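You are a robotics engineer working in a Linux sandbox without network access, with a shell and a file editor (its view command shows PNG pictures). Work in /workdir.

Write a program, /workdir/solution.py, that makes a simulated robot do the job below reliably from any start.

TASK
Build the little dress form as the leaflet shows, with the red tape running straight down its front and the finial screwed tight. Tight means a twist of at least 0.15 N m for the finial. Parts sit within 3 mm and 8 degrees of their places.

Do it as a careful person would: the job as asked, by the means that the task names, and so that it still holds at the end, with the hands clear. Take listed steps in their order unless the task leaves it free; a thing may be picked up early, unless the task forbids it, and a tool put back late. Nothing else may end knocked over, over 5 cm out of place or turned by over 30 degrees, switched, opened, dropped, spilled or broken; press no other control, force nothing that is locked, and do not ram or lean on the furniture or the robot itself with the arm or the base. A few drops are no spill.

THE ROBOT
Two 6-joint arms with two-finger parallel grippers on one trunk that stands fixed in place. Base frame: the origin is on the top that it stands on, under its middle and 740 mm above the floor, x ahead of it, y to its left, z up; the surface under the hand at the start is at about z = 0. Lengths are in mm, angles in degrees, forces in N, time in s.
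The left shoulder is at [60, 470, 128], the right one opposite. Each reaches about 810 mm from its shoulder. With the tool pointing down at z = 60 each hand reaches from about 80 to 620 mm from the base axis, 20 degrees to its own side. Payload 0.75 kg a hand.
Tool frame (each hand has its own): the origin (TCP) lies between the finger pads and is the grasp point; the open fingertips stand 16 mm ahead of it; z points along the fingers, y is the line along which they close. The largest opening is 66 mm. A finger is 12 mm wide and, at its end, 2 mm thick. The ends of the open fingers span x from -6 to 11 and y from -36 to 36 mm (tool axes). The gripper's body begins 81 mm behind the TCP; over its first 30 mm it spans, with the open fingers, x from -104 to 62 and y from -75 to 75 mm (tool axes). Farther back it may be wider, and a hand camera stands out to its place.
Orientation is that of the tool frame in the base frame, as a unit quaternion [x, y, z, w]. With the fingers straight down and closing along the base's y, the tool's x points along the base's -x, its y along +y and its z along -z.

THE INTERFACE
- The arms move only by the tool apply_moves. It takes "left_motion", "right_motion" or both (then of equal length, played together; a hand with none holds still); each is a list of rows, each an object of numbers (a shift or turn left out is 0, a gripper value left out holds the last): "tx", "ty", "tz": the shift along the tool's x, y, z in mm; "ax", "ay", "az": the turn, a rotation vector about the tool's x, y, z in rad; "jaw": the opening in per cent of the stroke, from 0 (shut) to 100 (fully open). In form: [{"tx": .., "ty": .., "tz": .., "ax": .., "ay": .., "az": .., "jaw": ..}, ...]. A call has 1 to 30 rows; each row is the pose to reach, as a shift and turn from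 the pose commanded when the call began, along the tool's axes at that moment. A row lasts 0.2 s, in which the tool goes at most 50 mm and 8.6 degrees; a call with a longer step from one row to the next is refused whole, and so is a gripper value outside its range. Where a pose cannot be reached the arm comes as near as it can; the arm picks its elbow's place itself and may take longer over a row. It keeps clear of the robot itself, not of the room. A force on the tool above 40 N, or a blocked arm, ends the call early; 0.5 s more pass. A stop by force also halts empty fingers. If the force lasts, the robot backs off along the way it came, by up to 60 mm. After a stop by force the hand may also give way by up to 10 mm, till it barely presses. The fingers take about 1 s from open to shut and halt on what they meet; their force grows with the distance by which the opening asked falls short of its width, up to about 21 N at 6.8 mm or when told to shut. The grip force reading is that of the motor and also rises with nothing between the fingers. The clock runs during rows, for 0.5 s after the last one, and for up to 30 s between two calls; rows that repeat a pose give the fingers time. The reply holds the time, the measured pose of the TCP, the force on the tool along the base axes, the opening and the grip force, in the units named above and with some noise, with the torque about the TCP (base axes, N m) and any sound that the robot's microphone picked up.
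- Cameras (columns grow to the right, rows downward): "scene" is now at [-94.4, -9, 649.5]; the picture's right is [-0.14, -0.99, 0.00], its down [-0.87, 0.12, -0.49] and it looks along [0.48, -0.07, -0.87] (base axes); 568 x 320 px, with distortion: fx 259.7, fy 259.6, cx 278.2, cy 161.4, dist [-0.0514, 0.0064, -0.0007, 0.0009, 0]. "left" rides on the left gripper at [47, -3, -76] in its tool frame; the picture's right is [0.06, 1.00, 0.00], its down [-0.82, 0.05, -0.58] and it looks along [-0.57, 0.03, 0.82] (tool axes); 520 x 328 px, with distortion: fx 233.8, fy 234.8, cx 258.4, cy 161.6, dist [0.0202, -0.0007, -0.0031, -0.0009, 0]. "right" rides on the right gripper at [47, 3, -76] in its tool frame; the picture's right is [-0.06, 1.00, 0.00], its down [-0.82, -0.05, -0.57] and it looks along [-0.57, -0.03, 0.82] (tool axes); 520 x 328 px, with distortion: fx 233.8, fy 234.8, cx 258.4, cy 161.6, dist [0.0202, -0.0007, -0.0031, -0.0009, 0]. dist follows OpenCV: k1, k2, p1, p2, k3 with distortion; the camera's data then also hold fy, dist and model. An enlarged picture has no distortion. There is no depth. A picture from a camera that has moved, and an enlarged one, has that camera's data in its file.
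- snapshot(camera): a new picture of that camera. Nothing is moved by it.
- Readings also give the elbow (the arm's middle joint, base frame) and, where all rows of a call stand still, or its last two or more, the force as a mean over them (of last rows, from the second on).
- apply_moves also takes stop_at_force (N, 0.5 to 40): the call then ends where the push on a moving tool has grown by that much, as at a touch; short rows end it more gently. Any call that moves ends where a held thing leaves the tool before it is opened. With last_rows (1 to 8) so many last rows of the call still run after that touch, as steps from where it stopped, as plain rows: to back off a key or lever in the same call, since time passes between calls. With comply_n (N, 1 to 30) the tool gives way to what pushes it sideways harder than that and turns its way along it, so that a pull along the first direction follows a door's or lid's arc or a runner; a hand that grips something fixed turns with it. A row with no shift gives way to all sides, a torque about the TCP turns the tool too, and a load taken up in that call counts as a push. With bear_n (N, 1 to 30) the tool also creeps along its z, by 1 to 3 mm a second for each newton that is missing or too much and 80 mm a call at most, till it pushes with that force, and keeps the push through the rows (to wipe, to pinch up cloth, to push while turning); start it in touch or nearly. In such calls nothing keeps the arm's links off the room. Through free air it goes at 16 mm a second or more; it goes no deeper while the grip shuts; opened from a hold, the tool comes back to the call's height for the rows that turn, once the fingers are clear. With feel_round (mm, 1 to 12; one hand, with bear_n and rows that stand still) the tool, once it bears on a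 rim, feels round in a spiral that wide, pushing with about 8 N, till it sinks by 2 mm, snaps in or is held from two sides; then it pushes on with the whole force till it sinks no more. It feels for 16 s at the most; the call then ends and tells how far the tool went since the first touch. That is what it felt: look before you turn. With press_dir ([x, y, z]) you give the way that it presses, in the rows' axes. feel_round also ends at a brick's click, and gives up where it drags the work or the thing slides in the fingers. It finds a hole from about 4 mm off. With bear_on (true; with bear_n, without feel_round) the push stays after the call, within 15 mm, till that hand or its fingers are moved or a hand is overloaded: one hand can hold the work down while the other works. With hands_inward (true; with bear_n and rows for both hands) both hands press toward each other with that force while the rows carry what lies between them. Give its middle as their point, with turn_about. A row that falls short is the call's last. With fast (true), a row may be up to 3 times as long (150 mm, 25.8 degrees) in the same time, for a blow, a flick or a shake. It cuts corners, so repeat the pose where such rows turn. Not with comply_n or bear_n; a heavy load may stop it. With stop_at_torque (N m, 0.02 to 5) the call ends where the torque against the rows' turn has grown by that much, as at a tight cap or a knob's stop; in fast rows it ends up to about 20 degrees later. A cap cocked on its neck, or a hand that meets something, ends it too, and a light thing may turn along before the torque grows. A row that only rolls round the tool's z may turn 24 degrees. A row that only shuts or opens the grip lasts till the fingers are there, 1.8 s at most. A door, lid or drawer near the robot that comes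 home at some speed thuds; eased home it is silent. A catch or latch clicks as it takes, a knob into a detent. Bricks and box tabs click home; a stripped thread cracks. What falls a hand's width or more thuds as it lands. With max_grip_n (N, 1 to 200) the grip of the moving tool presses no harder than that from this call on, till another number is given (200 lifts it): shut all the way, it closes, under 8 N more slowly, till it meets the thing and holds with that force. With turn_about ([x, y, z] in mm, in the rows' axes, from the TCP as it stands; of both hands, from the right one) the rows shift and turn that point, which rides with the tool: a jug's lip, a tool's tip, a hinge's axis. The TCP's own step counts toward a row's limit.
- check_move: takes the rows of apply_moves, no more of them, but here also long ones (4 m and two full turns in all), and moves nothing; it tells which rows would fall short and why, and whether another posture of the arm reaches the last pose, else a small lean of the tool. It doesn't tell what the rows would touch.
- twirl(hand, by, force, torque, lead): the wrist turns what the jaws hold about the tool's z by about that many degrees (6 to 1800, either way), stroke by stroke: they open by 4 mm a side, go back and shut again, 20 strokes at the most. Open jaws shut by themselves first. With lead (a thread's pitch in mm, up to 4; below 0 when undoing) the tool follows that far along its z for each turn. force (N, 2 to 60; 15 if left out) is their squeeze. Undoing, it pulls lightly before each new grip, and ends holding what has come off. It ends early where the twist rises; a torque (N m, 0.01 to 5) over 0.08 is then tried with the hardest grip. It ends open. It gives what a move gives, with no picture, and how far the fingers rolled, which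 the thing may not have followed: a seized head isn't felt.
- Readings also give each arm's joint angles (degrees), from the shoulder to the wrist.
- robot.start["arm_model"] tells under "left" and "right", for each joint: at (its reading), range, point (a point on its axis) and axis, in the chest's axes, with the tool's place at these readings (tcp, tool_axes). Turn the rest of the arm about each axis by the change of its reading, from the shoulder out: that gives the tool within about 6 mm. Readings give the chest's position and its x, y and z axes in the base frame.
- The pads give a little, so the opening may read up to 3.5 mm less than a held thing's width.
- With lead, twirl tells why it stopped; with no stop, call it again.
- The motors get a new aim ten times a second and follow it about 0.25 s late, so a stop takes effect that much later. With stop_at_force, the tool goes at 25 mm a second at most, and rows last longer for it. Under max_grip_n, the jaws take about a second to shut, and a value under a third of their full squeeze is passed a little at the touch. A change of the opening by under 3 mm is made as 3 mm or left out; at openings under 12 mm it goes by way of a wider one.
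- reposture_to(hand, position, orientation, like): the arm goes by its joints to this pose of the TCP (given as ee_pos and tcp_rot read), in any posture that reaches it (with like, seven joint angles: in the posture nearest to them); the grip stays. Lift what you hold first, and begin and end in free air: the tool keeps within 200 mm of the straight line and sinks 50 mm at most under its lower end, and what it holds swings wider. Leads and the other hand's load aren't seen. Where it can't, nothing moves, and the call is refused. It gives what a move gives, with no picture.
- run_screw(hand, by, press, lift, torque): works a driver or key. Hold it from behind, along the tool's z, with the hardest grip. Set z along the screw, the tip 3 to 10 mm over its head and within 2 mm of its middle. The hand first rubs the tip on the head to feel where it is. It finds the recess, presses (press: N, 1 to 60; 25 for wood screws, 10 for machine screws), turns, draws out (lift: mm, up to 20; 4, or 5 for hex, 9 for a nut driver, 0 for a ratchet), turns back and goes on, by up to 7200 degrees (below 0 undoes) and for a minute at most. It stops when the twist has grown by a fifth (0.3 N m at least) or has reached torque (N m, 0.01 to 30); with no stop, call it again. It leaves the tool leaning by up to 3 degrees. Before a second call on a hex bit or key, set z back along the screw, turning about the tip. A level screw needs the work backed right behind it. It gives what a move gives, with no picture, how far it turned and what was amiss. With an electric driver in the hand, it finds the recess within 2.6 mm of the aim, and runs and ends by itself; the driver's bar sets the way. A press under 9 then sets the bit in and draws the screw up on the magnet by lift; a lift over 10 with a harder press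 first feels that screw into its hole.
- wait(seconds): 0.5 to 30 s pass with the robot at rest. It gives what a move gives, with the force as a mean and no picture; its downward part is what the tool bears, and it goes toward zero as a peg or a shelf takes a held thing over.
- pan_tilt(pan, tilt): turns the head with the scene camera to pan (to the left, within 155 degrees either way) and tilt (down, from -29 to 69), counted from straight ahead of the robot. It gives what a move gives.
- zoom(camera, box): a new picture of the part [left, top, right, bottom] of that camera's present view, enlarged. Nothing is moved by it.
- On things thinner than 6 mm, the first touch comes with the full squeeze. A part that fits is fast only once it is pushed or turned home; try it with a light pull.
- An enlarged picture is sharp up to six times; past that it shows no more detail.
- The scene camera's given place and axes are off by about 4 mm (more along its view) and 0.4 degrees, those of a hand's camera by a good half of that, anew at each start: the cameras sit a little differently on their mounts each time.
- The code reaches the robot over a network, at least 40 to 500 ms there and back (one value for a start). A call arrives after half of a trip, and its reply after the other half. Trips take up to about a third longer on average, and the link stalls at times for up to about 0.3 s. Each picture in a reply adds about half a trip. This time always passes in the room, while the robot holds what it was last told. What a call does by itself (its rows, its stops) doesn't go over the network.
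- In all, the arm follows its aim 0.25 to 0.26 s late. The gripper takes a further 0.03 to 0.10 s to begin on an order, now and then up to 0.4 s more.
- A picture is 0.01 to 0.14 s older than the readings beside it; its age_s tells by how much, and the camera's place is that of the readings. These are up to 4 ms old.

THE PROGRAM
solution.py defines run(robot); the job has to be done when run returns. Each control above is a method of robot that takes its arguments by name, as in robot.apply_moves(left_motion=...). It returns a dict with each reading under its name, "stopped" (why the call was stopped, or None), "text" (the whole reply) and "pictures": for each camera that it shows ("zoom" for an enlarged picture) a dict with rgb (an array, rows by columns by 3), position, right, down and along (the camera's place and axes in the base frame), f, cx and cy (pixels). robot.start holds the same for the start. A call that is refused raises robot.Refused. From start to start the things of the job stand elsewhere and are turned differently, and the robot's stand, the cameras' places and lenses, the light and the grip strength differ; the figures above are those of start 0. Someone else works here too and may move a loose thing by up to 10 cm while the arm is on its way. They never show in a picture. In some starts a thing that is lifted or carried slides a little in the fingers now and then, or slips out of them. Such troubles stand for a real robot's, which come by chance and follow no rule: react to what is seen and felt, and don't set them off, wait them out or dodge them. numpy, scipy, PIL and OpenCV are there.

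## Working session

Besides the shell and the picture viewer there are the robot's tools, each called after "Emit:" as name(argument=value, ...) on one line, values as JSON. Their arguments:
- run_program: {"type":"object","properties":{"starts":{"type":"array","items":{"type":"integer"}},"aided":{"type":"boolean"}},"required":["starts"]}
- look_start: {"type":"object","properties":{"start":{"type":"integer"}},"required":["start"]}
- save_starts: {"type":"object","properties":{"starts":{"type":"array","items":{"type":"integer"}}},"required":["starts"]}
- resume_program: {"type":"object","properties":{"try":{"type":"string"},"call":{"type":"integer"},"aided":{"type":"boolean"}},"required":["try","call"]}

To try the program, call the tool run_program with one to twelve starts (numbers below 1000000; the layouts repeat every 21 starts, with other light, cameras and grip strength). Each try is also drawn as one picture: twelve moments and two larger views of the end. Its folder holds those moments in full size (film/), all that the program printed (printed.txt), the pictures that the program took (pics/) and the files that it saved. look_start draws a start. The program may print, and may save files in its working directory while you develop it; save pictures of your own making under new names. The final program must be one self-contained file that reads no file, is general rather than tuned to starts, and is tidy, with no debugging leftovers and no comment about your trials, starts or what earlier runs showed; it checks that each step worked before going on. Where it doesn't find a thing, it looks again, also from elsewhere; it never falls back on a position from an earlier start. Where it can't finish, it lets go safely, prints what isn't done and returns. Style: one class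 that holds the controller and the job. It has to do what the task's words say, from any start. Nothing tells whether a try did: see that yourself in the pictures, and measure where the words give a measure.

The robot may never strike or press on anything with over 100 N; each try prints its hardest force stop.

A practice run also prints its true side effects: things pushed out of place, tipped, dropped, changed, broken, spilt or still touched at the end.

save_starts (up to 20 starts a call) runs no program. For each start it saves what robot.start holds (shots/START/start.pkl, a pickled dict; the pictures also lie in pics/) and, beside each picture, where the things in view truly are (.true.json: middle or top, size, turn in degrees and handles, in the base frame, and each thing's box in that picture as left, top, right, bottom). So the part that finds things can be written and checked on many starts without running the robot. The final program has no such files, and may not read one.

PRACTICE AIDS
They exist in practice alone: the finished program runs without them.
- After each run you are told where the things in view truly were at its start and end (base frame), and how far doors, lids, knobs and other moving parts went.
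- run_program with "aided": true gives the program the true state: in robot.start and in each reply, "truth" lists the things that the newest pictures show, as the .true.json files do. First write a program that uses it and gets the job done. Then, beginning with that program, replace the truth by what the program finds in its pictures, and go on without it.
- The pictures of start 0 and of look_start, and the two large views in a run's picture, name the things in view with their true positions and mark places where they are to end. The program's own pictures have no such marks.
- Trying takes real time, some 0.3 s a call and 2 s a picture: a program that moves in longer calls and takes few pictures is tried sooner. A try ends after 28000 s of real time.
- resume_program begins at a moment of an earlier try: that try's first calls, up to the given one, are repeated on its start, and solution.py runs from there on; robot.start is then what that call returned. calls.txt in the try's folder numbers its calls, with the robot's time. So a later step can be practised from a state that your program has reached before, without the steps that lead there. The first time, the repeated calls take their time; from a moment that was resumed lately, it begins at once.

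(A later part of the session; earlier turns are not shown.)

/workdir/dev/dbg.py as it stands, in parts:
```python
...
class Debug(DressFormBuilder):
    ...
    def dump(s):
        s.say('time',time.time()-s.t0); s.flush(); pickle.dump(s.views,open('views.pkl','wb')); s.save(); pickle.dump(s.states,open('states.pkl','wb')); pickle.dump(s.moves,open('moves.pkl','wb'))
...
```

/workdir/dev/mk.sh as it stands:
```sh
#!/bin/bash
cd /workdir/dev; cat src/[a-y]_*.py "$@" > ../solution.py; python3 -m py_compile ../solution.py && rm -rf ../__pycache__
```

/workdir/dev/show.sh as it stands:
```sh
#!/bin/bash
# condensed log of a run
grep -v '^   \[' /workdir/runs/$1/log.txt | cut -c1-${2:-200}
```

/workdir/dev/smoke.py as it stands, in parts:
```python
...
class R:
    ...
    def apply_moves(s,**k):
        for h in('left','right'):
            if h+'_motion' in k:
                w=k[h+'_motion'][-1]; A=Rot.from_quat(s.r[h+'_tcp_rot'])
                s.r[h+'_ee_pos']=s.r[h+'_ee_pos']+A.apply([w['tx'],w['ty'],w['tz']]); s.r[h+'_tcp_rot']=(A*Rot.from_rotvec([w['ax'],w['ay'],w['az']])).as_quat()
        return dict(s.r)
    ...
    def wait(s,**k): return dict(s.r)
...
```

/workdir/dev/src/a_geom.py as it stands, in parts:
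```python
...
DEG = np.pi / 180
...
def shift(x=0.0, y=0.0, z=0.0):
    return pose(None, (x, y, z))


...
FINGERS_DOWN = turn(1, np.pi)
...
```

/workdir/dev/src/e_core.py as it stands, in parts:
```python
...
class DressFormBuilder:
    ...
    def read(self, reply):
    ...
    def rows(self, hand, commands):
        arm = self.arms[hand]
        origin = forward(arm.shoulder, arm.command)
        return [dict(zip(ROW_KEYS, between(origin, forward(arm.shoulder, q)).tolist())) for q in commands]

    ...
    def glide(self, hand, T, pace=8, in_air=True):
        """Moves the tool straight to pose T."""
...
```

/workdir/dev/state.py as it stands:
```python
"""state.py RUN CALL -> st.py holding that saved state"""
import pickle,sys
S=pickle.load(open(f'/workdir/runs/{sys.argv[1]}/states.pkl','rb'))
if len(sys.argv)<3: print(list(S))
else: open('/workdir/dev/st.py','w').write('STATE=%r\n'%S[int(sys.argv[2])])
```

```bash
cd /workdir; ls runs; ls runs/026_start0 | head -20; ls runs/026_start0 | wc -l; cd dev; ./show.sh 026_start0 170 | tail -90; python3 state.py 026_start0; cat m1.py m2.py lib.py
```

```text
006_start0
006_start11
006_start13
006_start16
006_start17
006_start18
006_start19
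006_start2
006_start3
006_start6
006_start8
006_start9
015_start0
015_start2
016_start2
016_start3
016_start8
025_start0
025_start2
025_start3
025_start8
026_start0
026_start12
026_start3
026_start8
calls.txt
film
film.png
log.txt
moves.pkl
pics
printed.txt
solution.py
states.pkl
v000.jpg
v001.jpg
v002.jpg
v003.jpg
v004.jpg
v005.jpg
v006.jpg
v007.jpg
v008.jpg
v009.jpg
v010.jpg
116
[11] tape waist None 0.0
[12] identify [224. 311.  18.] bust:0.82/1.0 bust:0.65/1.0 shoulder:0.35/1.0 shoulder:0.26/1.0 hem:0.20/1.0
[12] tape bust 1.0 None
[13] identify [103. 121.  18.] column:0.87/1.0 column:0.86/1.0 column:0.72/1.0 column:0.69/1.0 column:0.69/1.0
[14] identify [103. 312.  18.] finial:0.80/1.0 cap:0.42/1.0 neck:0.26/1.0
[15] identify [  23. -257.   18.] hem:0.89/1.0 shoulder:0.15/1.0 shoulder:0.15/1.0 cap:0.09/1.0 neck:0.07/1.0
[16] identify [ 40. 168.  18.] cap:0.80/1.0 neck:0.22/1.0
[17] identify [ 21. -82.  18.] neck:0.88/1.0 neck:0.48/-0.3 neck:0.32/0.3
[18] identify [ 112. -301.   18.] shoulder:0.85/1.0 shoulder:0.76/-0.4 shoulder:0.69/1.0 shoulder:0.52/-0.5 shoulder:0.34/-0.5
[18] tape shoulder 1.0 None
[19] identify [-51. 224.  18.] foot:0.02/1.0 foot:0.02/1.0 foot:0.02/1.0 foot:0.01/1.0 foot:0.01/1.0
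[20] identify [ -51. -209.   18.] foot:0.03/1.0 foot:0.02/1.0 foot:0.02/1.0 foot:0.02/1.0 foot:0.02/1.0
[21] identify [ -12. -478.   18.] foot:0.15/1.0 foot:0.13/1.0 foot:0.11/1.0 foot:0.10/1.0 foot:0.10/1.0
[22] identify [186.   0.  18.] foot:0.86/1.0 foot:0.83/1.0 foot:0.82/1.0 foot:0.75/1.0 foot:0.75/1.0
[22] found foot [177.1  -1.4  16.5  90.    0. ] ([180.0, 0.0, 17.0], -90.0, 0) False
[22] found column [ 94.9 116.6  31.5   6.1   0.1] ([98.0, 118.0, 32.0], 6.0, 0) False
[22] found hem [  21.1 -262.5   13.5   98.8    0. ] ([25.0, -260.0, 14.0], 99.0, 0) False
[22] found hip [236.5 122.4  29.5   8.3   0. ] ([240.0, 124.0, 30.0], 7.0, 0) False
[22] found waist [ 243.  -176.2   25.5   16.2    0.1] ([247.0, -175.0, 26.0], 16.0, 0) True
[22] found bust [212.8 303.5  24.5 -86.2   0. ] ([216.0, 306.0, 25.0], -85.0, 0) True
[22] found shoulder [ 112.2 -306.1   33.   -76.2    0.1] ([116.0, -304.0, 33.0], -76.0, 0) True
[22] found neck [ 17.7 -85.    9.    0.    0. ] ([21.0, -84.0, 9.0], -30.0, 0) False
[22] found cap [ 37.9 170.    4.5  -0.9   0. ] ([41.0, 171.0, 5.0], 60.0, 0) False
[22] found finial [100.3 312.9  14.5   0.    0. ] ([103.0, 314.0, 15.0], 65.0, 0) False
[22] front [-1.    0.04 -0.  ]
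[26] tape hip None None
[29] tape hip 1.0 None
[56] grip column left 0.2 66 0
[71] held [ 0.7  1.  -0.1  0.9 -0.   0.2] 10.8
[86] over False [ 0.3 -0.5 14.5  0.   0.2 -0.3] [-1.7, 9.0, -0.4]
[87] in [-0.2  0.6  8.  -0.1 -0.1  0. ] [-0.5, -1.4, 2.7]
[88] down 2 [ 0.8  0.2  2.1 -0.2 -0.2  0.2] [0.7, -1.4, 2.1] ([180.0, 0.0, 56.0], 90.0, 0)
[89] down -1.5 [ 0.6 -0.2 -0.5 -0.2 -0.2  0.2] [0.2, -3.1, 10.0] ([180.0, 0.0, 54.0], 90.0, 0)
[94] set True [ 0.8  0.3 -0.8  0.3 -0.1 -0. ] [181.   -2.   52.9  89.8   0.3] ([180.0, 0.0, 54.0], 90.0, 0)
[94] grip hem right 0.4 66 0
[107] held [-0.1  0.3  1.3 -0.2 -0.2  0.2] 10.8
[122] over False [ 0.2  0.4 10.9 -0.  -0.2  0. ] [4.7, 10.7, 0.9]
[123] in [-0.9 -1.4  8.8 -0.   0.1  0. ] [3.9, 9.5, 2.4]
[124] down 2 [ 0.1  0.2  2.1  0.2  0.  -0. ] [1.0, 1.4, 3.1] ([180.0, -1.0, 90.0], 90.0, 1)
[125] down -1.5 [ 0.2  0.2  0.2  0.  -0.1 -0. ] [1.6, 3.5, 8.4] ([180.0, -1.0, 88.0], 90.0, 0)
[130] set True [ 0.3  0.4  0.2  0.  -0.4  0.6] [181.9  -1.8  87.9  90.5   0.5] ([180.0, -1.0, 88.0], 90.0, 0)
[130] grip hip left 0.3 66 0
[143] held [ 0.3 -0.1  1.7 -0.5  0.   1.1] 11.2
[158] over False [-0.4  0.2 11.6  0.1  0.3 -0.1] [-0.7, 2.2, -4.8]
[159] in [ 0.   0.3  7.1 -0.4  0.1  0.3] [2.4, -10.5, 2.3]
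[160] down 2 [-0.3  0.5  4.1 -0.1  0.1  0.4] [1.9, -7.3, 1.3] ([182.0, 0.0, 124.0], -89.0, 1)
[161] down -1.5 [0.1 0.8 1.9 0.2 0.1 0. ] [1.8, -7.4, 1.2] ([183.0, -1.0, 121.0], -90.0, 1)
[162] down -3.5 [ 0.5  0.6  0.2 -0.2 -0.4  0. ] [2.8, -10.1, 7.1] ([183.0, -1.0, 120.0], -90.0, 1)
[167] set True [0.2 1.  0.1 0.2 0.4 0.1] [184.3  -2.1 119.8 -89.7   0.2] ([183.0, -1.0, 120.0], -90.0, 0)
[167] grip waist right 0.6 66 0
[181] held [ 0.7 -0.   1.8  0.4 -0.3  0. ] 10.8
[191] over True [ 0.1 -0.1 13.1  0.3 -0.1 -0.3] [1.3, 5.5, 0.7]
[192] in [-1.   0.6 11.2  0.2  0.2 -0.3] [2.1, 9.0, 2.3]
[204] over False [-0.5  0.  14.5  0.1 -0.  -0. ] [1.7, 1.7, 3.2]
[205] in [-0.2  0.7  9.3 -0.2  0.6 -0.1] [4.2, 11.7, 4.6]
[217] over False [-0.3 -0.8 12.7 -0.5 -0.3 -0.2] [0.8, 2.9, 3.6]
[218] in [-0.  -0.9  4.  -0.4 -0.  -0. ] [4.1, 12.3, 2.3]
[219] down 2 [ 0.7 -0.7  0.2 -0.1  0.   0.1] [3.2, 12.0, 4.3] ([181.0, -2.0, 164.0], -89.0, 1)
[224] set True [ 0.1 -0.1  0.1  1.6 -0.3  0.7] [183.   -2.  163.8 -89.3   1.2] ([181.0, -1.0, 164.0], -89.0, 0)
[224] grip bust left 1.3 66 0
[240] held [-0.5 -1.  -0.3 -1.3  0.4 -1.1] 10.8
[255] over False [-0.4 -0.2 13.5  0.1  0.  -0.3] [-1.0, 1.7, -6.0]
[256] in [ 0.1  0.2  9.  -0.1 -0.3 -0.1] [3.8, -14.6, 7.2]
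[257] down 2 [-0.4 -1.4  2.   0.1  0.  -0.1] [3.9, -14.6, 5.6] ([177.0, -1.0, 204.0], -89.0, 1)
[258] down -1.5 [-0.6 -0.8  0.6 -0.2 -0.   0. ] [0.3, -6.5, 1.2] ([178.0, -1.0, 203.0], -89.0, 1)
[259] down -3.5 [-0.3 -0.8  0.5 -0.2 -0.2  0. ] [3.1, -12.9, 7.6] ([178.0, -1.0, 203.0], -89.0, 1)
[264] set True [-0.6 -0.4  0.7  0.1 -0.2  1.5] [180.4  -1.4 203.4 -88.3   0.2] ([178.0, -1.0, 203.0], -89.0, 0)
[264] grip shoulder right 3.5 66 10
[277] held [ 0.3  0.3  0.3  1.6 -0.6  0.5] 4.3
[286] over True [-0.1 -0.2 12.8 -0.1 -0.1 -0. ] [0.0, 0.4, -1.9]
[287] in [-0.6  1.1  4.  -0.3 -0.6 -0.1] [4.3, 13.4, 7.5]
[288] down 2 [-0.9  0.1  0.5 -0.1 -0.3 -0.1] [4.7, 12.1, 7.0] ([181.0, 1.0, 250.0], -89.0, 2)
[289] down -1.5 [-1.   0.4  0.1 -0.1  0.1 -0.1] [3.7, 12.3, 8.0] ([181.0, 0.0, 250.0], -89.0, 2)
[294] set True [-0.7  0.1 -0.6  0.3  0.5 -0.2] [182.5  -1.2 248.7 -88.6   0.4] ([180.0, 0.0, 249.0], -89.0, 0)
[294] grip neck right 3.1 66 20
[307] held [-0.5 -0.7 -1.   0.3 -0.5  0.5] 24.8
[322] over True [ 0.1 -0.1 35.1 -0.1  0.1 -0. ] [2.1, 5.8, 1.5]
[323] in [ 0.1 -0.7 31.2 -0.2 -0.   0. ] [2.9, 10.8, 7.0]
[324] down 18 [ 0.9 -1.8 23.1 -0.1  0.4 -0. ] [2.9, 7.7, 6.0] ([179.0, -3.0, 282.0], -28.0, 2)
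[325] down 2 [-0.2  0.7  2.4  0.   0.   0. ] [3.0, 10.5, 7.0] ([182.0, -2.0, 261.0], -28.0, 2)
[326] down -1.5 [ 0.1 -0.6 -0.7 -0.   0.1 -0. ] [3.4, 10.3, 5.0] ([181.0, -2.0, 258.0], -28.0, 2)
[331] set True [ 0.4 -0.8 -1.5 -0.3 -0.6  0. ] [182.8  -1.7 255.8   1.4   0.7] ([180.0, -1.0, 256.0], -27.0, 0)
[331] grip cap right 3.2 66 20
[346] held [-0.5  1.7 -0.2 -0.3 -0.7  0.1] 31.0
[357] over True [-0.1  0.1 18.1 -0.1  0.4  0. ] [1.4, 3.9, -0.2]
[358] in [-0.4  0.2 12.9 -0.2  0.5  0. ] [2.5, 10.2, 4.9]
[359] down 2 [-0.9  0.7  2.4 -0.4  0.3  0. ] [2.8, 9.1, 5.0] ([181.0, -2.0, 271.0], 33.0, 3)
[360] down -1.5 [ 0.  -0.   0.2 -0.4  0.2 -0. ] [-1.6, -5.1, -1.0] ([181.0, -2.0, 269.0], 34.0, 1)
[365] set True [ 0.1 -0.3  0.1  1.3  0.  -0. ] [183.   -1.8 270.4 -28.6   0.9] ([181.0, -1.0, 269.0], 34.0, 0)
[365] time 434.0163941383362
[56, 94, 130, 167, 224, 264, 294, 331, 365]
from lib import *
M=pickle.load(open(f'../runs/{sys.argv[1]}/moves.pkl','rb'))
a,b=int(sys.argv[2]),int(sys.argv[3])
f=lambda v:' '.join('%5.2f'%x for x in (v/DEG)[:5])
for m in M:
    if a<=m.call<=b and m.goal is not None: print(m.call,m.hand[0],m.who[-3][:6].ljust(6),len(m.rows),'| want',f(m.goal-m.q0),'| got',f(m.q-m.q0),'| lead',f(m.rows[-1]-m.q))
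from lib import *
def jac(q):
    T=forward(np.zeros(3),q); J=[]
    for u in np.eye(6):
        B=forward(np.zeros(3),q+1e-5*u); J.append(np.r_[(B[:3,3]-T[:3,3])/1000,step_of(B@inv(T))[3:]]/1e-5 if 0 else np.r_[(B[:3,3]-T[:3,3])/1000/1e-5,(lambda W:[W[2,1],W[0,2],W[1,0]])((B[:3,:3]@T[:3,:3].T)/1e-5)])
    return np.array(J)
def plot(panels,cols,w=330,h=260):
    ims=[]
    for title,x,y,c in panels:
        im=np.full((h,w,3),255,np.uint8); x0,x1=np.percentile(x,[1,99]); y0,y1=np.percentile(y,[1,99]); 
        X=lambda v:int(15+(v-x0)/(x1-x0+1e-9)*(w-30)); Y=lambda v:int(h-15-(v-y0)/(y1-y0+1e-9)*(h-45))
        cv2.line(im,(X(0),0),(X(0),h),(200,200,200)); cv2.line(im,(0,Y(0)),(w,Y(0)),(200,200,200))
        for a,b,k in zip(x,y,c): cv2.circle(im,(X(a),Y(b)),2,[(200,0,0),(0,0,220),(0,150,0),(0,0,0)][k],-1)
        cv2.putText(im,'%s x%.2f..%.2f y%.2f..%.2f'%(title,x0,x1,y0,y1),(3,14),0,0.42,(0,0,0)); cv2.rectangle(im,(0,0),(w-1,h-1),(0,0,0)); ims.append(im)
    from mont import mont; mont(ims,cols,'/workdir/pics/t.png')
if __name__=='__main__':
    P=[]
    for r,h in (('026_start3','left'),('026_start3','right'),('026_start0','right')):
        M=[m for m in pickle.load(open(f'../runs/{r}/moves.pkl','rb')) if m.hand==h]
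        tau=np.array([-jac(m.q)@np.r_[m.force,m.moment] for m in M]); L=np.array([m.rows[-1]-m.q for m in M])/DEG
        for j in range(5): P.append((h[0]+str(j),L[:,j],tau[:,j],[int(len(m.rows)==1) for m in M]))
    plot(P,5)
import glob,pickle,time,sys,os
exec(''.join(open(f).read() for f in sorted(glob.glob('/workdir/dev/src/[a-y]_*.py')))+open('/workdir/dev/dbg.py').read())
def tpose(truth,name):
    t=truth.get(TRUE_NAME[name])
    return t and shift(t['centre'][0],t['centre'][1],0)@turn(2,t.get('yaw',-90)*DEG)@shift(0,OY.get(name,0),0)
```

View /workdir/runs/026_start0/film.png

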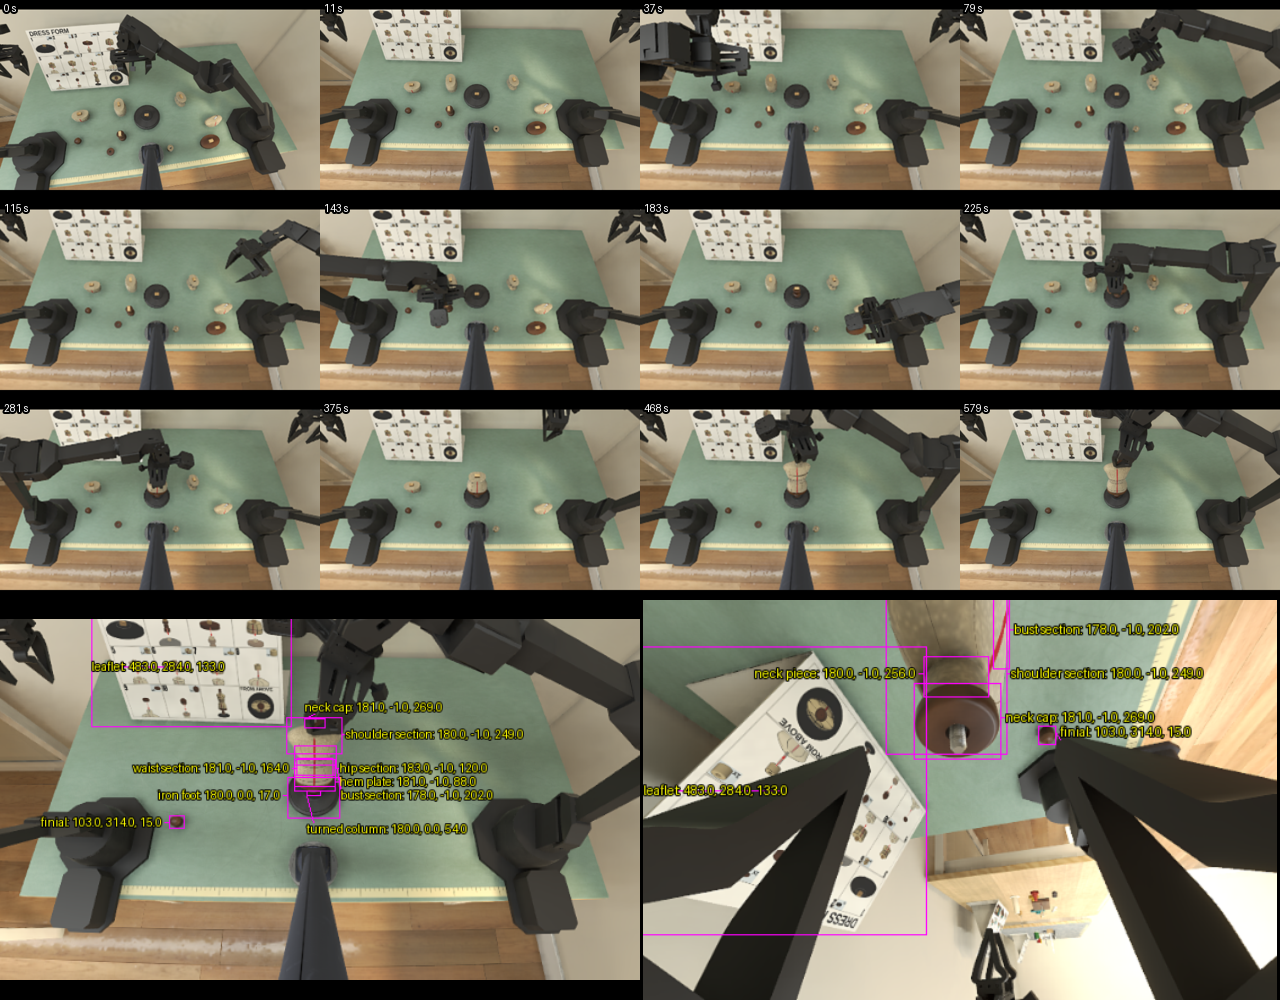

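```bash
cd /workdir; cat runs/026_start0/printed.txt | head; sed -n 60,130p runs/026_start0/calls.txt | cut -c1-150; ls runs/026_start0/film; ls shots; python3 -c "
import json,glob
for t in json.load(open(glob.glob('shots/0/pics/*scene*.true.json')[0])): print(t)"
```

```text
60 129.4 s snapshot
61 131.5 s apply_moves
62 131.6 s snapshot
63 133.5 s apply_moves
64 133.6 s snapshot
65 134.5 s apply_moves
66 135.3 s apply_moves
67 136.1 s apply_moves
68 136.9 s apply_moves
69 138.7 s apply_moves
70 141.1 s apply_moves
71 141.2 s snapshot
72 143.3 s apply_moves
73 148.3 s apply_moves
74 148.4 s snapshot
75 148.6 s zoom
76 150.9 s apply_moves
77 151.0 s snapshot
78 151.3 s zoom
79 152.2 s apply_moves
80 153.0 s apply_moves
81 154.8 s apply_moves
82 155.6 s apply_moves
83 156.4 s apply_moves
84 157.2 s apply_moves
85 158.0 s apply_moves
86 158.8 s apply_moves
87 161.6 s apply_moves
88 163.6 s apply_moves
89 165.6 s apply_moves
90 167.2 s apply_moves
91 168.9 s apply_moves
92 171.1 s apply_moves
93 172.9 s apply_moves
94 173.0 s snapshot
95 174.2 s apply_moves
96 178.6 s apply_moves
97 183.1 s apply_moves
98 183.2 s check_move
99 183.3 s snapshot
100 185.6 s apply_moves
101 185.7 s snapshot
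102 187.6 s apply_moves
103 187.6 s snapshot
104 188.5 s apply_moves
105 190.3 s apply_moves
106 192.7 s apply_moves
107 192.8 s snapshot
108 196.9 s apply_moves
109 199.6 s apply_moves
110 199.6 s snapshot
111 199.9 s zoom
112 202.8 s apply_moves
113 202.9 s snapshot
114 203.1 s zoom
115 205.0 s apply_moves
116 206.8 s apply_moves
117 208.6 s apply_moves
118 209.4 s apply_moves
119 211.2 s apply_moves
120 213.0 s apply_moves
121 213.8 s apply_moves
122 214.6 s apply_moves
123 217.0 s apply_moves
124 220.4 s apply_moves
125 222.4 s apply_moves
126 223.6 s apply_moves
127 225.2 s apply_moves
128 227.6 s apply_moves
129 229.2 s apply_moves
130 229.3 s snapshot
00_0s.png
01_11s.png
02_37s.png
03_79s.png
04_115s.png
05_143s.png
06_183s.png
07_225s.png
08_281s.png
09_375s.png
10_468s.png
11_579s.png
0
1
10
11
12
13
14
15
16
17
18
19
2
3
4
5
6
7
8
9
time_s
things
```

```bash
cd /workdir/dev; cat > m3.py <<'E'
from lib import *
M=pickle.load(open(f'../runs/{sys.argv[1]}/moves.pkl','rb'))
a,b=int(sys.argv[2]),int(sys.argv[3])
f=lambda v:' '.join('%5.2f'%x for x in (v/DEG)[:6])
for m in M:
    if a<=m.call<=b: print(m.call,m.hand[0],'%2d'%len(m.rows),'| dc',f(m.rows[-1]-m.c0),'| dq',f(m.q-m.q0),'| lead',f(m.rows[-1]-m.q), m.force)
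E
python3 m3.py 026_start0 184 218; cat e3.py e4.py | head -120
```

```text
186 r  9 | dc -0.51 -2.16  3.89  0.65 -2.92 -0.91 | dq -0.24 -0.09  3.40  0.54 -2.69 -0.39 | lead -0.23 -1.00 -0.21  0.33 -0.03 -0.16 [3.8, 13.3, 4.3]
189 r  1 | dc  0.35 -0.29  0.18 -0.55 -0.13 -0.06 | dq  0.02 -0.03  0.04 -0.16 -0.05 -0.17 | lead  0.10 -1.27 -0.07 -0.05 -0.11 -0.05 [2.9, 10.3, 1.9]
190 r  1 | dc  0.08 -0.32  0.05 -0.17 -0.01  0.47 | dq  0.01 -0.51  0.23  0.04 -0.13  0.02 | lead  0.16 -1.07 -0.25 -0.26  0.02  0.40 [4.1, 12.5, 4.2]
191 r  1 | dc  0.06 -0.00 -0.62 -0.20  0.33  0.06 | dq  0.21  0.03 -0.23 -0.61  0.25  0.46 | lead  0.02 -1.10 -0.64  0.15  0.10  0.00 [1.3, 5.5, 0.7]
192 r 10 | dc -0.41 -0.18  1.97  0.54 -1.59 -0.50 | dq -0.09 -0.07  0.48  0.09 -0.71 -0.12 | lead -0.30 -1.21  0.85  0.61 -0.77 -0.38 [2.1, 9.0, 2.3]
193 r 12 | dc -0.01  2.52 -3.43  0.00  2.81  0.01 | dq -0.15  0.19 -1.56  0.33  1.48 -0.15 | lead -0.16  1.13 -1.02  0.28  0.56 -0.22 [-4.5, -12.2, -5.5]
194 r 10 | dc  0.33 -2.27  1.47 -0.38 -1.10 -0.09 | dq  0.18 -0.04  0.44 -0.31 -0.24 -0.21 | lead -0.02 -1.11  0.02  0.21 -0.30 -0.10 [2.3, 8.2, 1.9]
197 r  1 | dc -0.37 -0.26  0.96  0.46 -0.88 -0.01 | dq -0.14 -0.19  1.01  0.24 -1.07 -0.18 | lead -0.25 -1.18 -0.03  0.43 -0.11  0.07 [3.4, 13.1, 4.5]
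198 r  1 | dc -0.01  0.00 -1.00  0.02  0.80  0.27 | dq -0.09 -0.20  0.08  0.21  0.00  0.27 | lead -0.16 -0.98 -1.11  0.24  0.68  0.07 [-1.0, -0.4, -5.0]
199 r  6 | dc  0.27  0.00  1.16 -0.40 -0.01 -0.33 | dq  0.12 -0.17  0.30 -0.41  0.09 -0.27 | lead -0.01 -0.81 -0.26  0.26  0.58  0.00 [3.3, 11.8, 3.3]
200 r  6 | dc -0.26  0.00  0.15  0.39 -1.10  0.27 | dq -0.07  0.03  0.18  0.35 -0.53  0.11 | lead -0.21 -0.84 -0.29  0.29  0.01  0.16 [3.3, 10.8, 3.9]
201 r  1 | dc  0.24  0.00 -0.89 -0.26  0.90  0.03 | dq -0.03 -0.09 -0.17 -0.10  0.31 -0.03 | lead  0.07 -0.75 -1.01  0.14  0.60  0.22 [0.1, -1.5, -5.6]
202 r  7 | dc  0.04  2.18 -0.39 -0.02  0.29  0.10 | dq  0.18  0.61 -1.10 -0.18  1.10  0.22 | lead -0.06  0.83 -0.30  0.29 -0.21  0.11 [-1.0, -4.6, -1.2]
203 r  1 | dc -0.26 -0.00  0.32  0.19 -0.29 -0.30 | dq  0.04 -0.04  0.06 -0.11 -0.22  0.01 | lead -0.36  0.87 -0.04  0.60 -0.27 -0.20 [0.8, 0.8, 4.2]
204 r  1 | dc -0.09  0.00  0.19  0.15 -0.19 -0.16 | dq -0.08 -0.04  0.05  0.15 -0.21 -0.07 | lead -0.37  0.91  0.09  0.60 -0.25 -0.30 [1.7, 1.7, 3.2]
205 r 17 | dc -0.03 -2.40  1.93  0.06 -1.63 -0.06 | dq -0.33 -0.79  2.29  0.48 -2.00 -0.24 | lead -0.08 -0.70 -0.26  0.18  0.12 -0.12 [4.2, 11.7, 4.6]
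206 r  9 | dc  0.31  2.47 -3.56 -0.32  2.92  0.45 | dq  0.20  0.80 -3.20 -0.27  2.80  0.21 | lead  0.04  0.97 -0.62  0.13  0.24  0.12 [-2.5, -11.0, -6.3]
207 r 10 | dc  0.05 -2.20  1.58 -0.07 -1.19 -0.44 | dq  0.15 -0.11  0.98 -0.21 -0.76 -0.11 | lead -0.07 -1.13 -0.01  0.27 -0.19 -0.21 [3.7, 13.8, 4.0]
210 r  1 | dc -0.37  0.00  0.39  0.40 -0.41  0.48 | dq -0.07  0.01  0.00  0.00 -0.01  0.09 | lead -0.37 -1.14  0.37  0.67 -0.59  0.17 [1.2, 4.7, -0.3]
211 r  1 | dc -0.01  0.00  0.39  0.13 -0.39  0.01 | dq -0.11 -0.21  1.13  0.19 -1.27 -0.00 | lead -0.27 -0.92 -0.36  0.61  0.29  0.19 [3.9, 12.9, 3.8]
212 r  1 | dc  0.38  0.00 -0.66 -0.46  0.49  0.01 | dq  0.04  0.02 -0.13 -0.04  0.51  0.06 | lead  0.06 -0.94 -0.89  0.19  0.26  0.14 [0.4, -0.6, -4.5]
213 r  1 | dc  0.03  0.00 -0.21 -0.02  0.07 -0.46 | dq  0.02 -0.13 -0.09 -0.06 -0.14 -0.15 | lead  0.07 -0.82 -1.01  0.23  0.47 -0.17 [-0.4, -0.7, -4.7]
214 r  7 | dc  0.04  2.11 -0.48  0.44  0.44  0.44 | dq  0.16  0.50 -1.29  0.18  1.08  0.02 | lead -0.04  0.79 -0.20  0.49 -0.17  0.26 [-3.3, -11.1, -4.9]
215 r  1 | dc -0.39  0.00  0.58 -0.43 -0.19  0.11 | dq -0.08  0.06 -0.06 -0.26  0.01 -0.04 | lead -0.35  0.72  0.44  0.32 -0.37  0.40 [1.6, 2.4, 2.5]
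216 r  1 | dc -0.03  0.00  0.19  0.33 -0.23  0.08 | dq -0.06  0.05 -0.02  0.06  0.07  0.11 | lead -0.32  0.68  0.65  0.60 -0.66  0.37 [-0.5, 0.0, 1.6]
217 r  1 | dc  0.02  0.00  0.36  0.03 -0.09  0.01 | dq -0.09  0.06  0.30  0.42 -0.06  0.12 | lead -0.21  0.62  0.70  0.20 -0.69  0.27 [0.8, 2.9, 3.6]
218 r 17 | dc  0.34 -2.26  1.90 -0.30 -1.75 -0.58 | dq  0.04 -0.61  2.66 -0.03 -2.30 -0.15 | lead  0.09 -1.03 -0.05 -0.06 -0.14 -0.17 [4.1, 12.3, 2.3]
def run(robot):
    d=Dev(robot); s=robot.start
    K={h:Kin(s['arm_model'][h],np.array(s['chest position']),s['chest axes']) for h in ('left','right')}
    park(d)
    d.upd(robot.pan_tilt(pan=0,tilt=67)); d.snap('scene','scene67')
    tr=dict(d.truth)
    obs=[(np.array(t['centre'][:2]),max(t['size'][:2])/2,n) for n,t in tr.items() if n!='leaflet']+[(np.array([60,470]),120,'b'),(np.array([60,-470]),120,'b'),(np.array([10,0]),110,'p')]
    for h,sg in (('left',1),('right',-1)):
        C=cam_in_tool(d,h); home=K[h].ik(d.cmd[h],joints(d,h))
        for n,t in tr.items():
            if n=='leaflet': continue
            c=np.array(t['centre']); got=[]
            big=max(t['size'])>60
            for az in range(0,360,15):
                u=np.array([np.cos(np.radians(az)),np.sin(np.radians(az)),0])
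                dist=190 if big else 150
                R=tool_R(az,42); cp=c-u*dist; cp[2]=72
                T=T_of(R,cp-R@C[:3,3])
                ok=True
                for k,rad in ((-70,80),(-10,80),(60,42),(100,10),(130,10)):
                    x=cp[:2]+u[:2]*k
                    if any(np.linalg.norm(x-o)<r+rad for o,r,m in obs if m!=n): ok=False
                    L=tr['leaflet']['centre']
                    if x[0]+rad>L[0]-110 and abs(x[1]-L[1])<230+rad: ok=False
                    if x[0]<-40 or x[0]>560: ok=False
                if not ok or any(abs((az-g+180)%360-180)<44 for g in got): continue
                q=K[h].ik(T,home)
                U=T.copy(); U[2,3]+=110
                qu=K[h].ik(U,home)
                if q is None or qu is None or min(q[4],qu[4])<20 or any((z<K[h].rng[:,0]+6).any() or (z>K[h].rng[:,1]-6).any() for z in (q,qu)) or max(abs(q[3]),abs(qu[3]))>85: continue
                got.append(az)
                jmove(d,h,K[h],qu,hold=0); d.move(h,T)
                p=d.snap(h,'full '+n)
                uu,vv=proj(p,c); w=95 if big else 65
                d.zoom(h,[uu-w,vv-w*.63,uu+w,vv+w*.63],'side '+n)
                print(h,n,az,t['yaw'],d.err(h,T))
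                d.move(h,U,hold=0); jmove(d,h,K[h],home,hold=0)
                if len(got)>=2: break
    d.dump()
def run(robot):
    d=Dev(robot); s=robot.start
    K={h:Kin(s['arm_model'][h],np.array(s['chest position']),s['chest axes']) for h in ('left','right')}
    park(d)
    d.upd(robot.pan_tilt(pan=0,tilt=67)); d.snap('scene','scene67')
    rng=np.random.default_rng(int(s['left_ee_pos'][0]))
    for h,sg in (('left',1),('right',-1)):
        C=cam_in_tool(d,h); home=K[h].ik(d.cmd[h],joints(d,h)); n=0
        while n<22:
            p=np.array([rng.uniform(60,290),sg*rng.uniform(-60,330),rng.uniform(120,260)])
            if np.hypot(p[0],p[1])<200 and p[0]<170: continue
            az=rng.uniform(0,360); look=p[:2]+150*np.array([np.cos(np.radians(az)),np.sin(np.radians(az))])
            if not (50<look[0]<330 and abs(look[1])<320): continue
            T=T_of(rv(np.radians(rng.normal(0,1,3)*[10,10,0]))@tool_R(az,0),p)
            q=K[h].ik(T,home)
            if q is None or q[4]<30 or q[2]<20 or (q<K[h].rng[:,0]+6).any() or (q>K[h].rng[:,1]-6).any() or abs(q[3])>70: continue
            if p[0]>250 and p[1]>-100 and p[2]<200: continue
            n+=1
            jmove(d,h,K[h],q); d.snap(h,'k'+h)
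            if n%4==0:
                for k in range(2):
                    dq=rng.choice([-1,1],6)*3 if k==0 else -dq
                    jmove(d,h,K[h],q+dq,hold=0); jmove(d,h,K[h],q); d.snap(h,'r'+h)
        jmove(d,h,K[h],home,hold=0)
    d.upd(robot.pan_tilt(pan=0,tilt=40))
    for az in (0,90,180):
        T=T_of(tool_R(az,0),[260,-250,300]); jmove(d,'right',K['right'],K['right'].ik(T,joints(d,'right')))
        p=d.snap('scene','g'); u,v=proj(p,[260,-250,370]); d.zoom('scene',[u-140,v-80,u+140,v+80],'grip')
    d.dump()
```

```bash
cd /workdir/dev; cat > e11.py <<'E'
def work(s):
    h='right'; a=s.arms[h]; L=[]
    s.glide(h,shift(200,-50,200)@FINGERS_DOWN,20)
    def do(tag,rows,**o):
        r=s.read(s.robot.apply_moves(right_motion=rows,**o))
        L.append((tag,rows,a.q.copy(),r['right_ee_pos'],r['right_force'],r['right_moment'],r['time_s'],r['right_tcp_rot'],r['right_joint angles']))
    for k in range(12): do('zero',[{'tx':0.0}])
    for k in range(6): do('zero3',[{'tx':0.0}]*4)
    for k in range(4):
        r=s.read(s.robot.wait(seconds=2)); L.append(('wait',[{}],a.q.copy(),r['right_ee_pos'],r['right_force'],r['right_moment'],r['time_s'],r['right_tcp_rot'],r['right_joint angles']))
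    for ax in ('tx','ty','tz'):
        for k in range(25): do(ax,[{ax:0.3}])
        for k in range(25): do('-'+ax,[{ax:-0.5}])
    print(r['text'])
    pickle.dump(L,open('L.pkl','wb'))
E
./mk.sh dbg.py e11.py
```

```text
(no output)
```

Emit:
run_program(starts=[0])

```text
start 0: the program ran to its end; ended at 151 s after 173 calls; force stops 0; side effects: none; picture: runs/027_start0/film.png
truly, at the start (base frame, mm): turned column middle [98.0, 118.0, 32.0], turned 6.0 degrees; hem plate middle [25.0, -260.0, 14.0], turned 99.0 degrees; hip section middle [240.0, 124.0, 30.0], turned 7.0 degrees; waist section middle [247.0, -175.0, 26.0], turned 16.0 degrees; bust section middle [216.0, 306.0, 25.0], turned -85.0 degrees; shoulder section middle [116.0, -304.0, 33.0], turned -76.0 degrees; neck piece middle [21.0, -84.0, 9.0], turned -30.0 degrees; neck cap middle [41.0, 171.0, 5.0], turned 60.0 degrees; finial middle [103.0, 314.0, 15.0], turned 65.0 degrees; iron foot middle [180.0, 0.0, 17.0], turned -90.0 degrees; leaflet middle [483.0, 284.0, 133.0], turned -93.0 degrees
truly, at the end (base frame, mm): turned column middle [98.0, 118.0, 32.0], turned 6.0 degrees; hem plate middle [25.0, -260.0, 14.0], turned 99.0 degrees; hip section middle [240.0, 124.0, 30.0], turned 7.0 degrees; waist section middle [247.0, -175.0, 26.0], turned 16.0 degrees; bust section middle [216.0, 306.0, 25.0], turned -85.0 degrees; shoulder section middle [116.0, -304.0, 33.0], turned -76.0 degrees; neck piece middle [21.0, -84.0, 9.0], turned -30.0 degrees; neck cap middle [41.0, 171.0, 5.0], turned 60.0 degrees; finial middle [103.0, 314.0, 15.0], turned 65.0 degrees; iron foot middle [180.0, 0.0, 17.0], turned -90.0 degrees; leaflet middle [483.0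, 284.0, 133.0], turned -93.0 degrees
time_s: 31.0
left_ee_pos: [307.3, 452.7, 251.8]
left_tcp_rot: [0.0, 1.0, 0.002, -0.004]
left_force: [0.0, 0.0, -0.8]
left_mean force: [-0.46, -0.02, -0.53]
left_moment: [0.04, -0.09, 0.0]
left_opening: 66.0
left_grasp_force: 0.0
left_joint angles: [4.1, -20.6, 0.0, 106.4, -0.1, 94.7, 4.0]
left_elbow: [11.1, 474.0, 430.1]
right_ee_pos: [199.0, -50.5, 197.3]
right_tcp_rot: [-0.001, 1.0, -0.004, 0.0]
right_force: [3.8, 10.1, 2.6]
right_mean force: [3.74, 10.01, 2.94]
right_moment: [-0.18, 0.13, 0.04]
right_opening: 66.0
right_grasp_force: 0.0
right_joint angles: [71.7, 16.7, 0.0, 73.5, -0.1, 90.2, 71.5]
right_elbow: [105.0, -334.0, 397.9]
chest position: [-0.0, -0.2, 128.1]
chest axes: [[1.0, 0.0, 0.0], [0.0, 1.0, 0.0], [0.0, 0.0, 1.0]]
head pan, tilt: [-7.9, 60.9]
```

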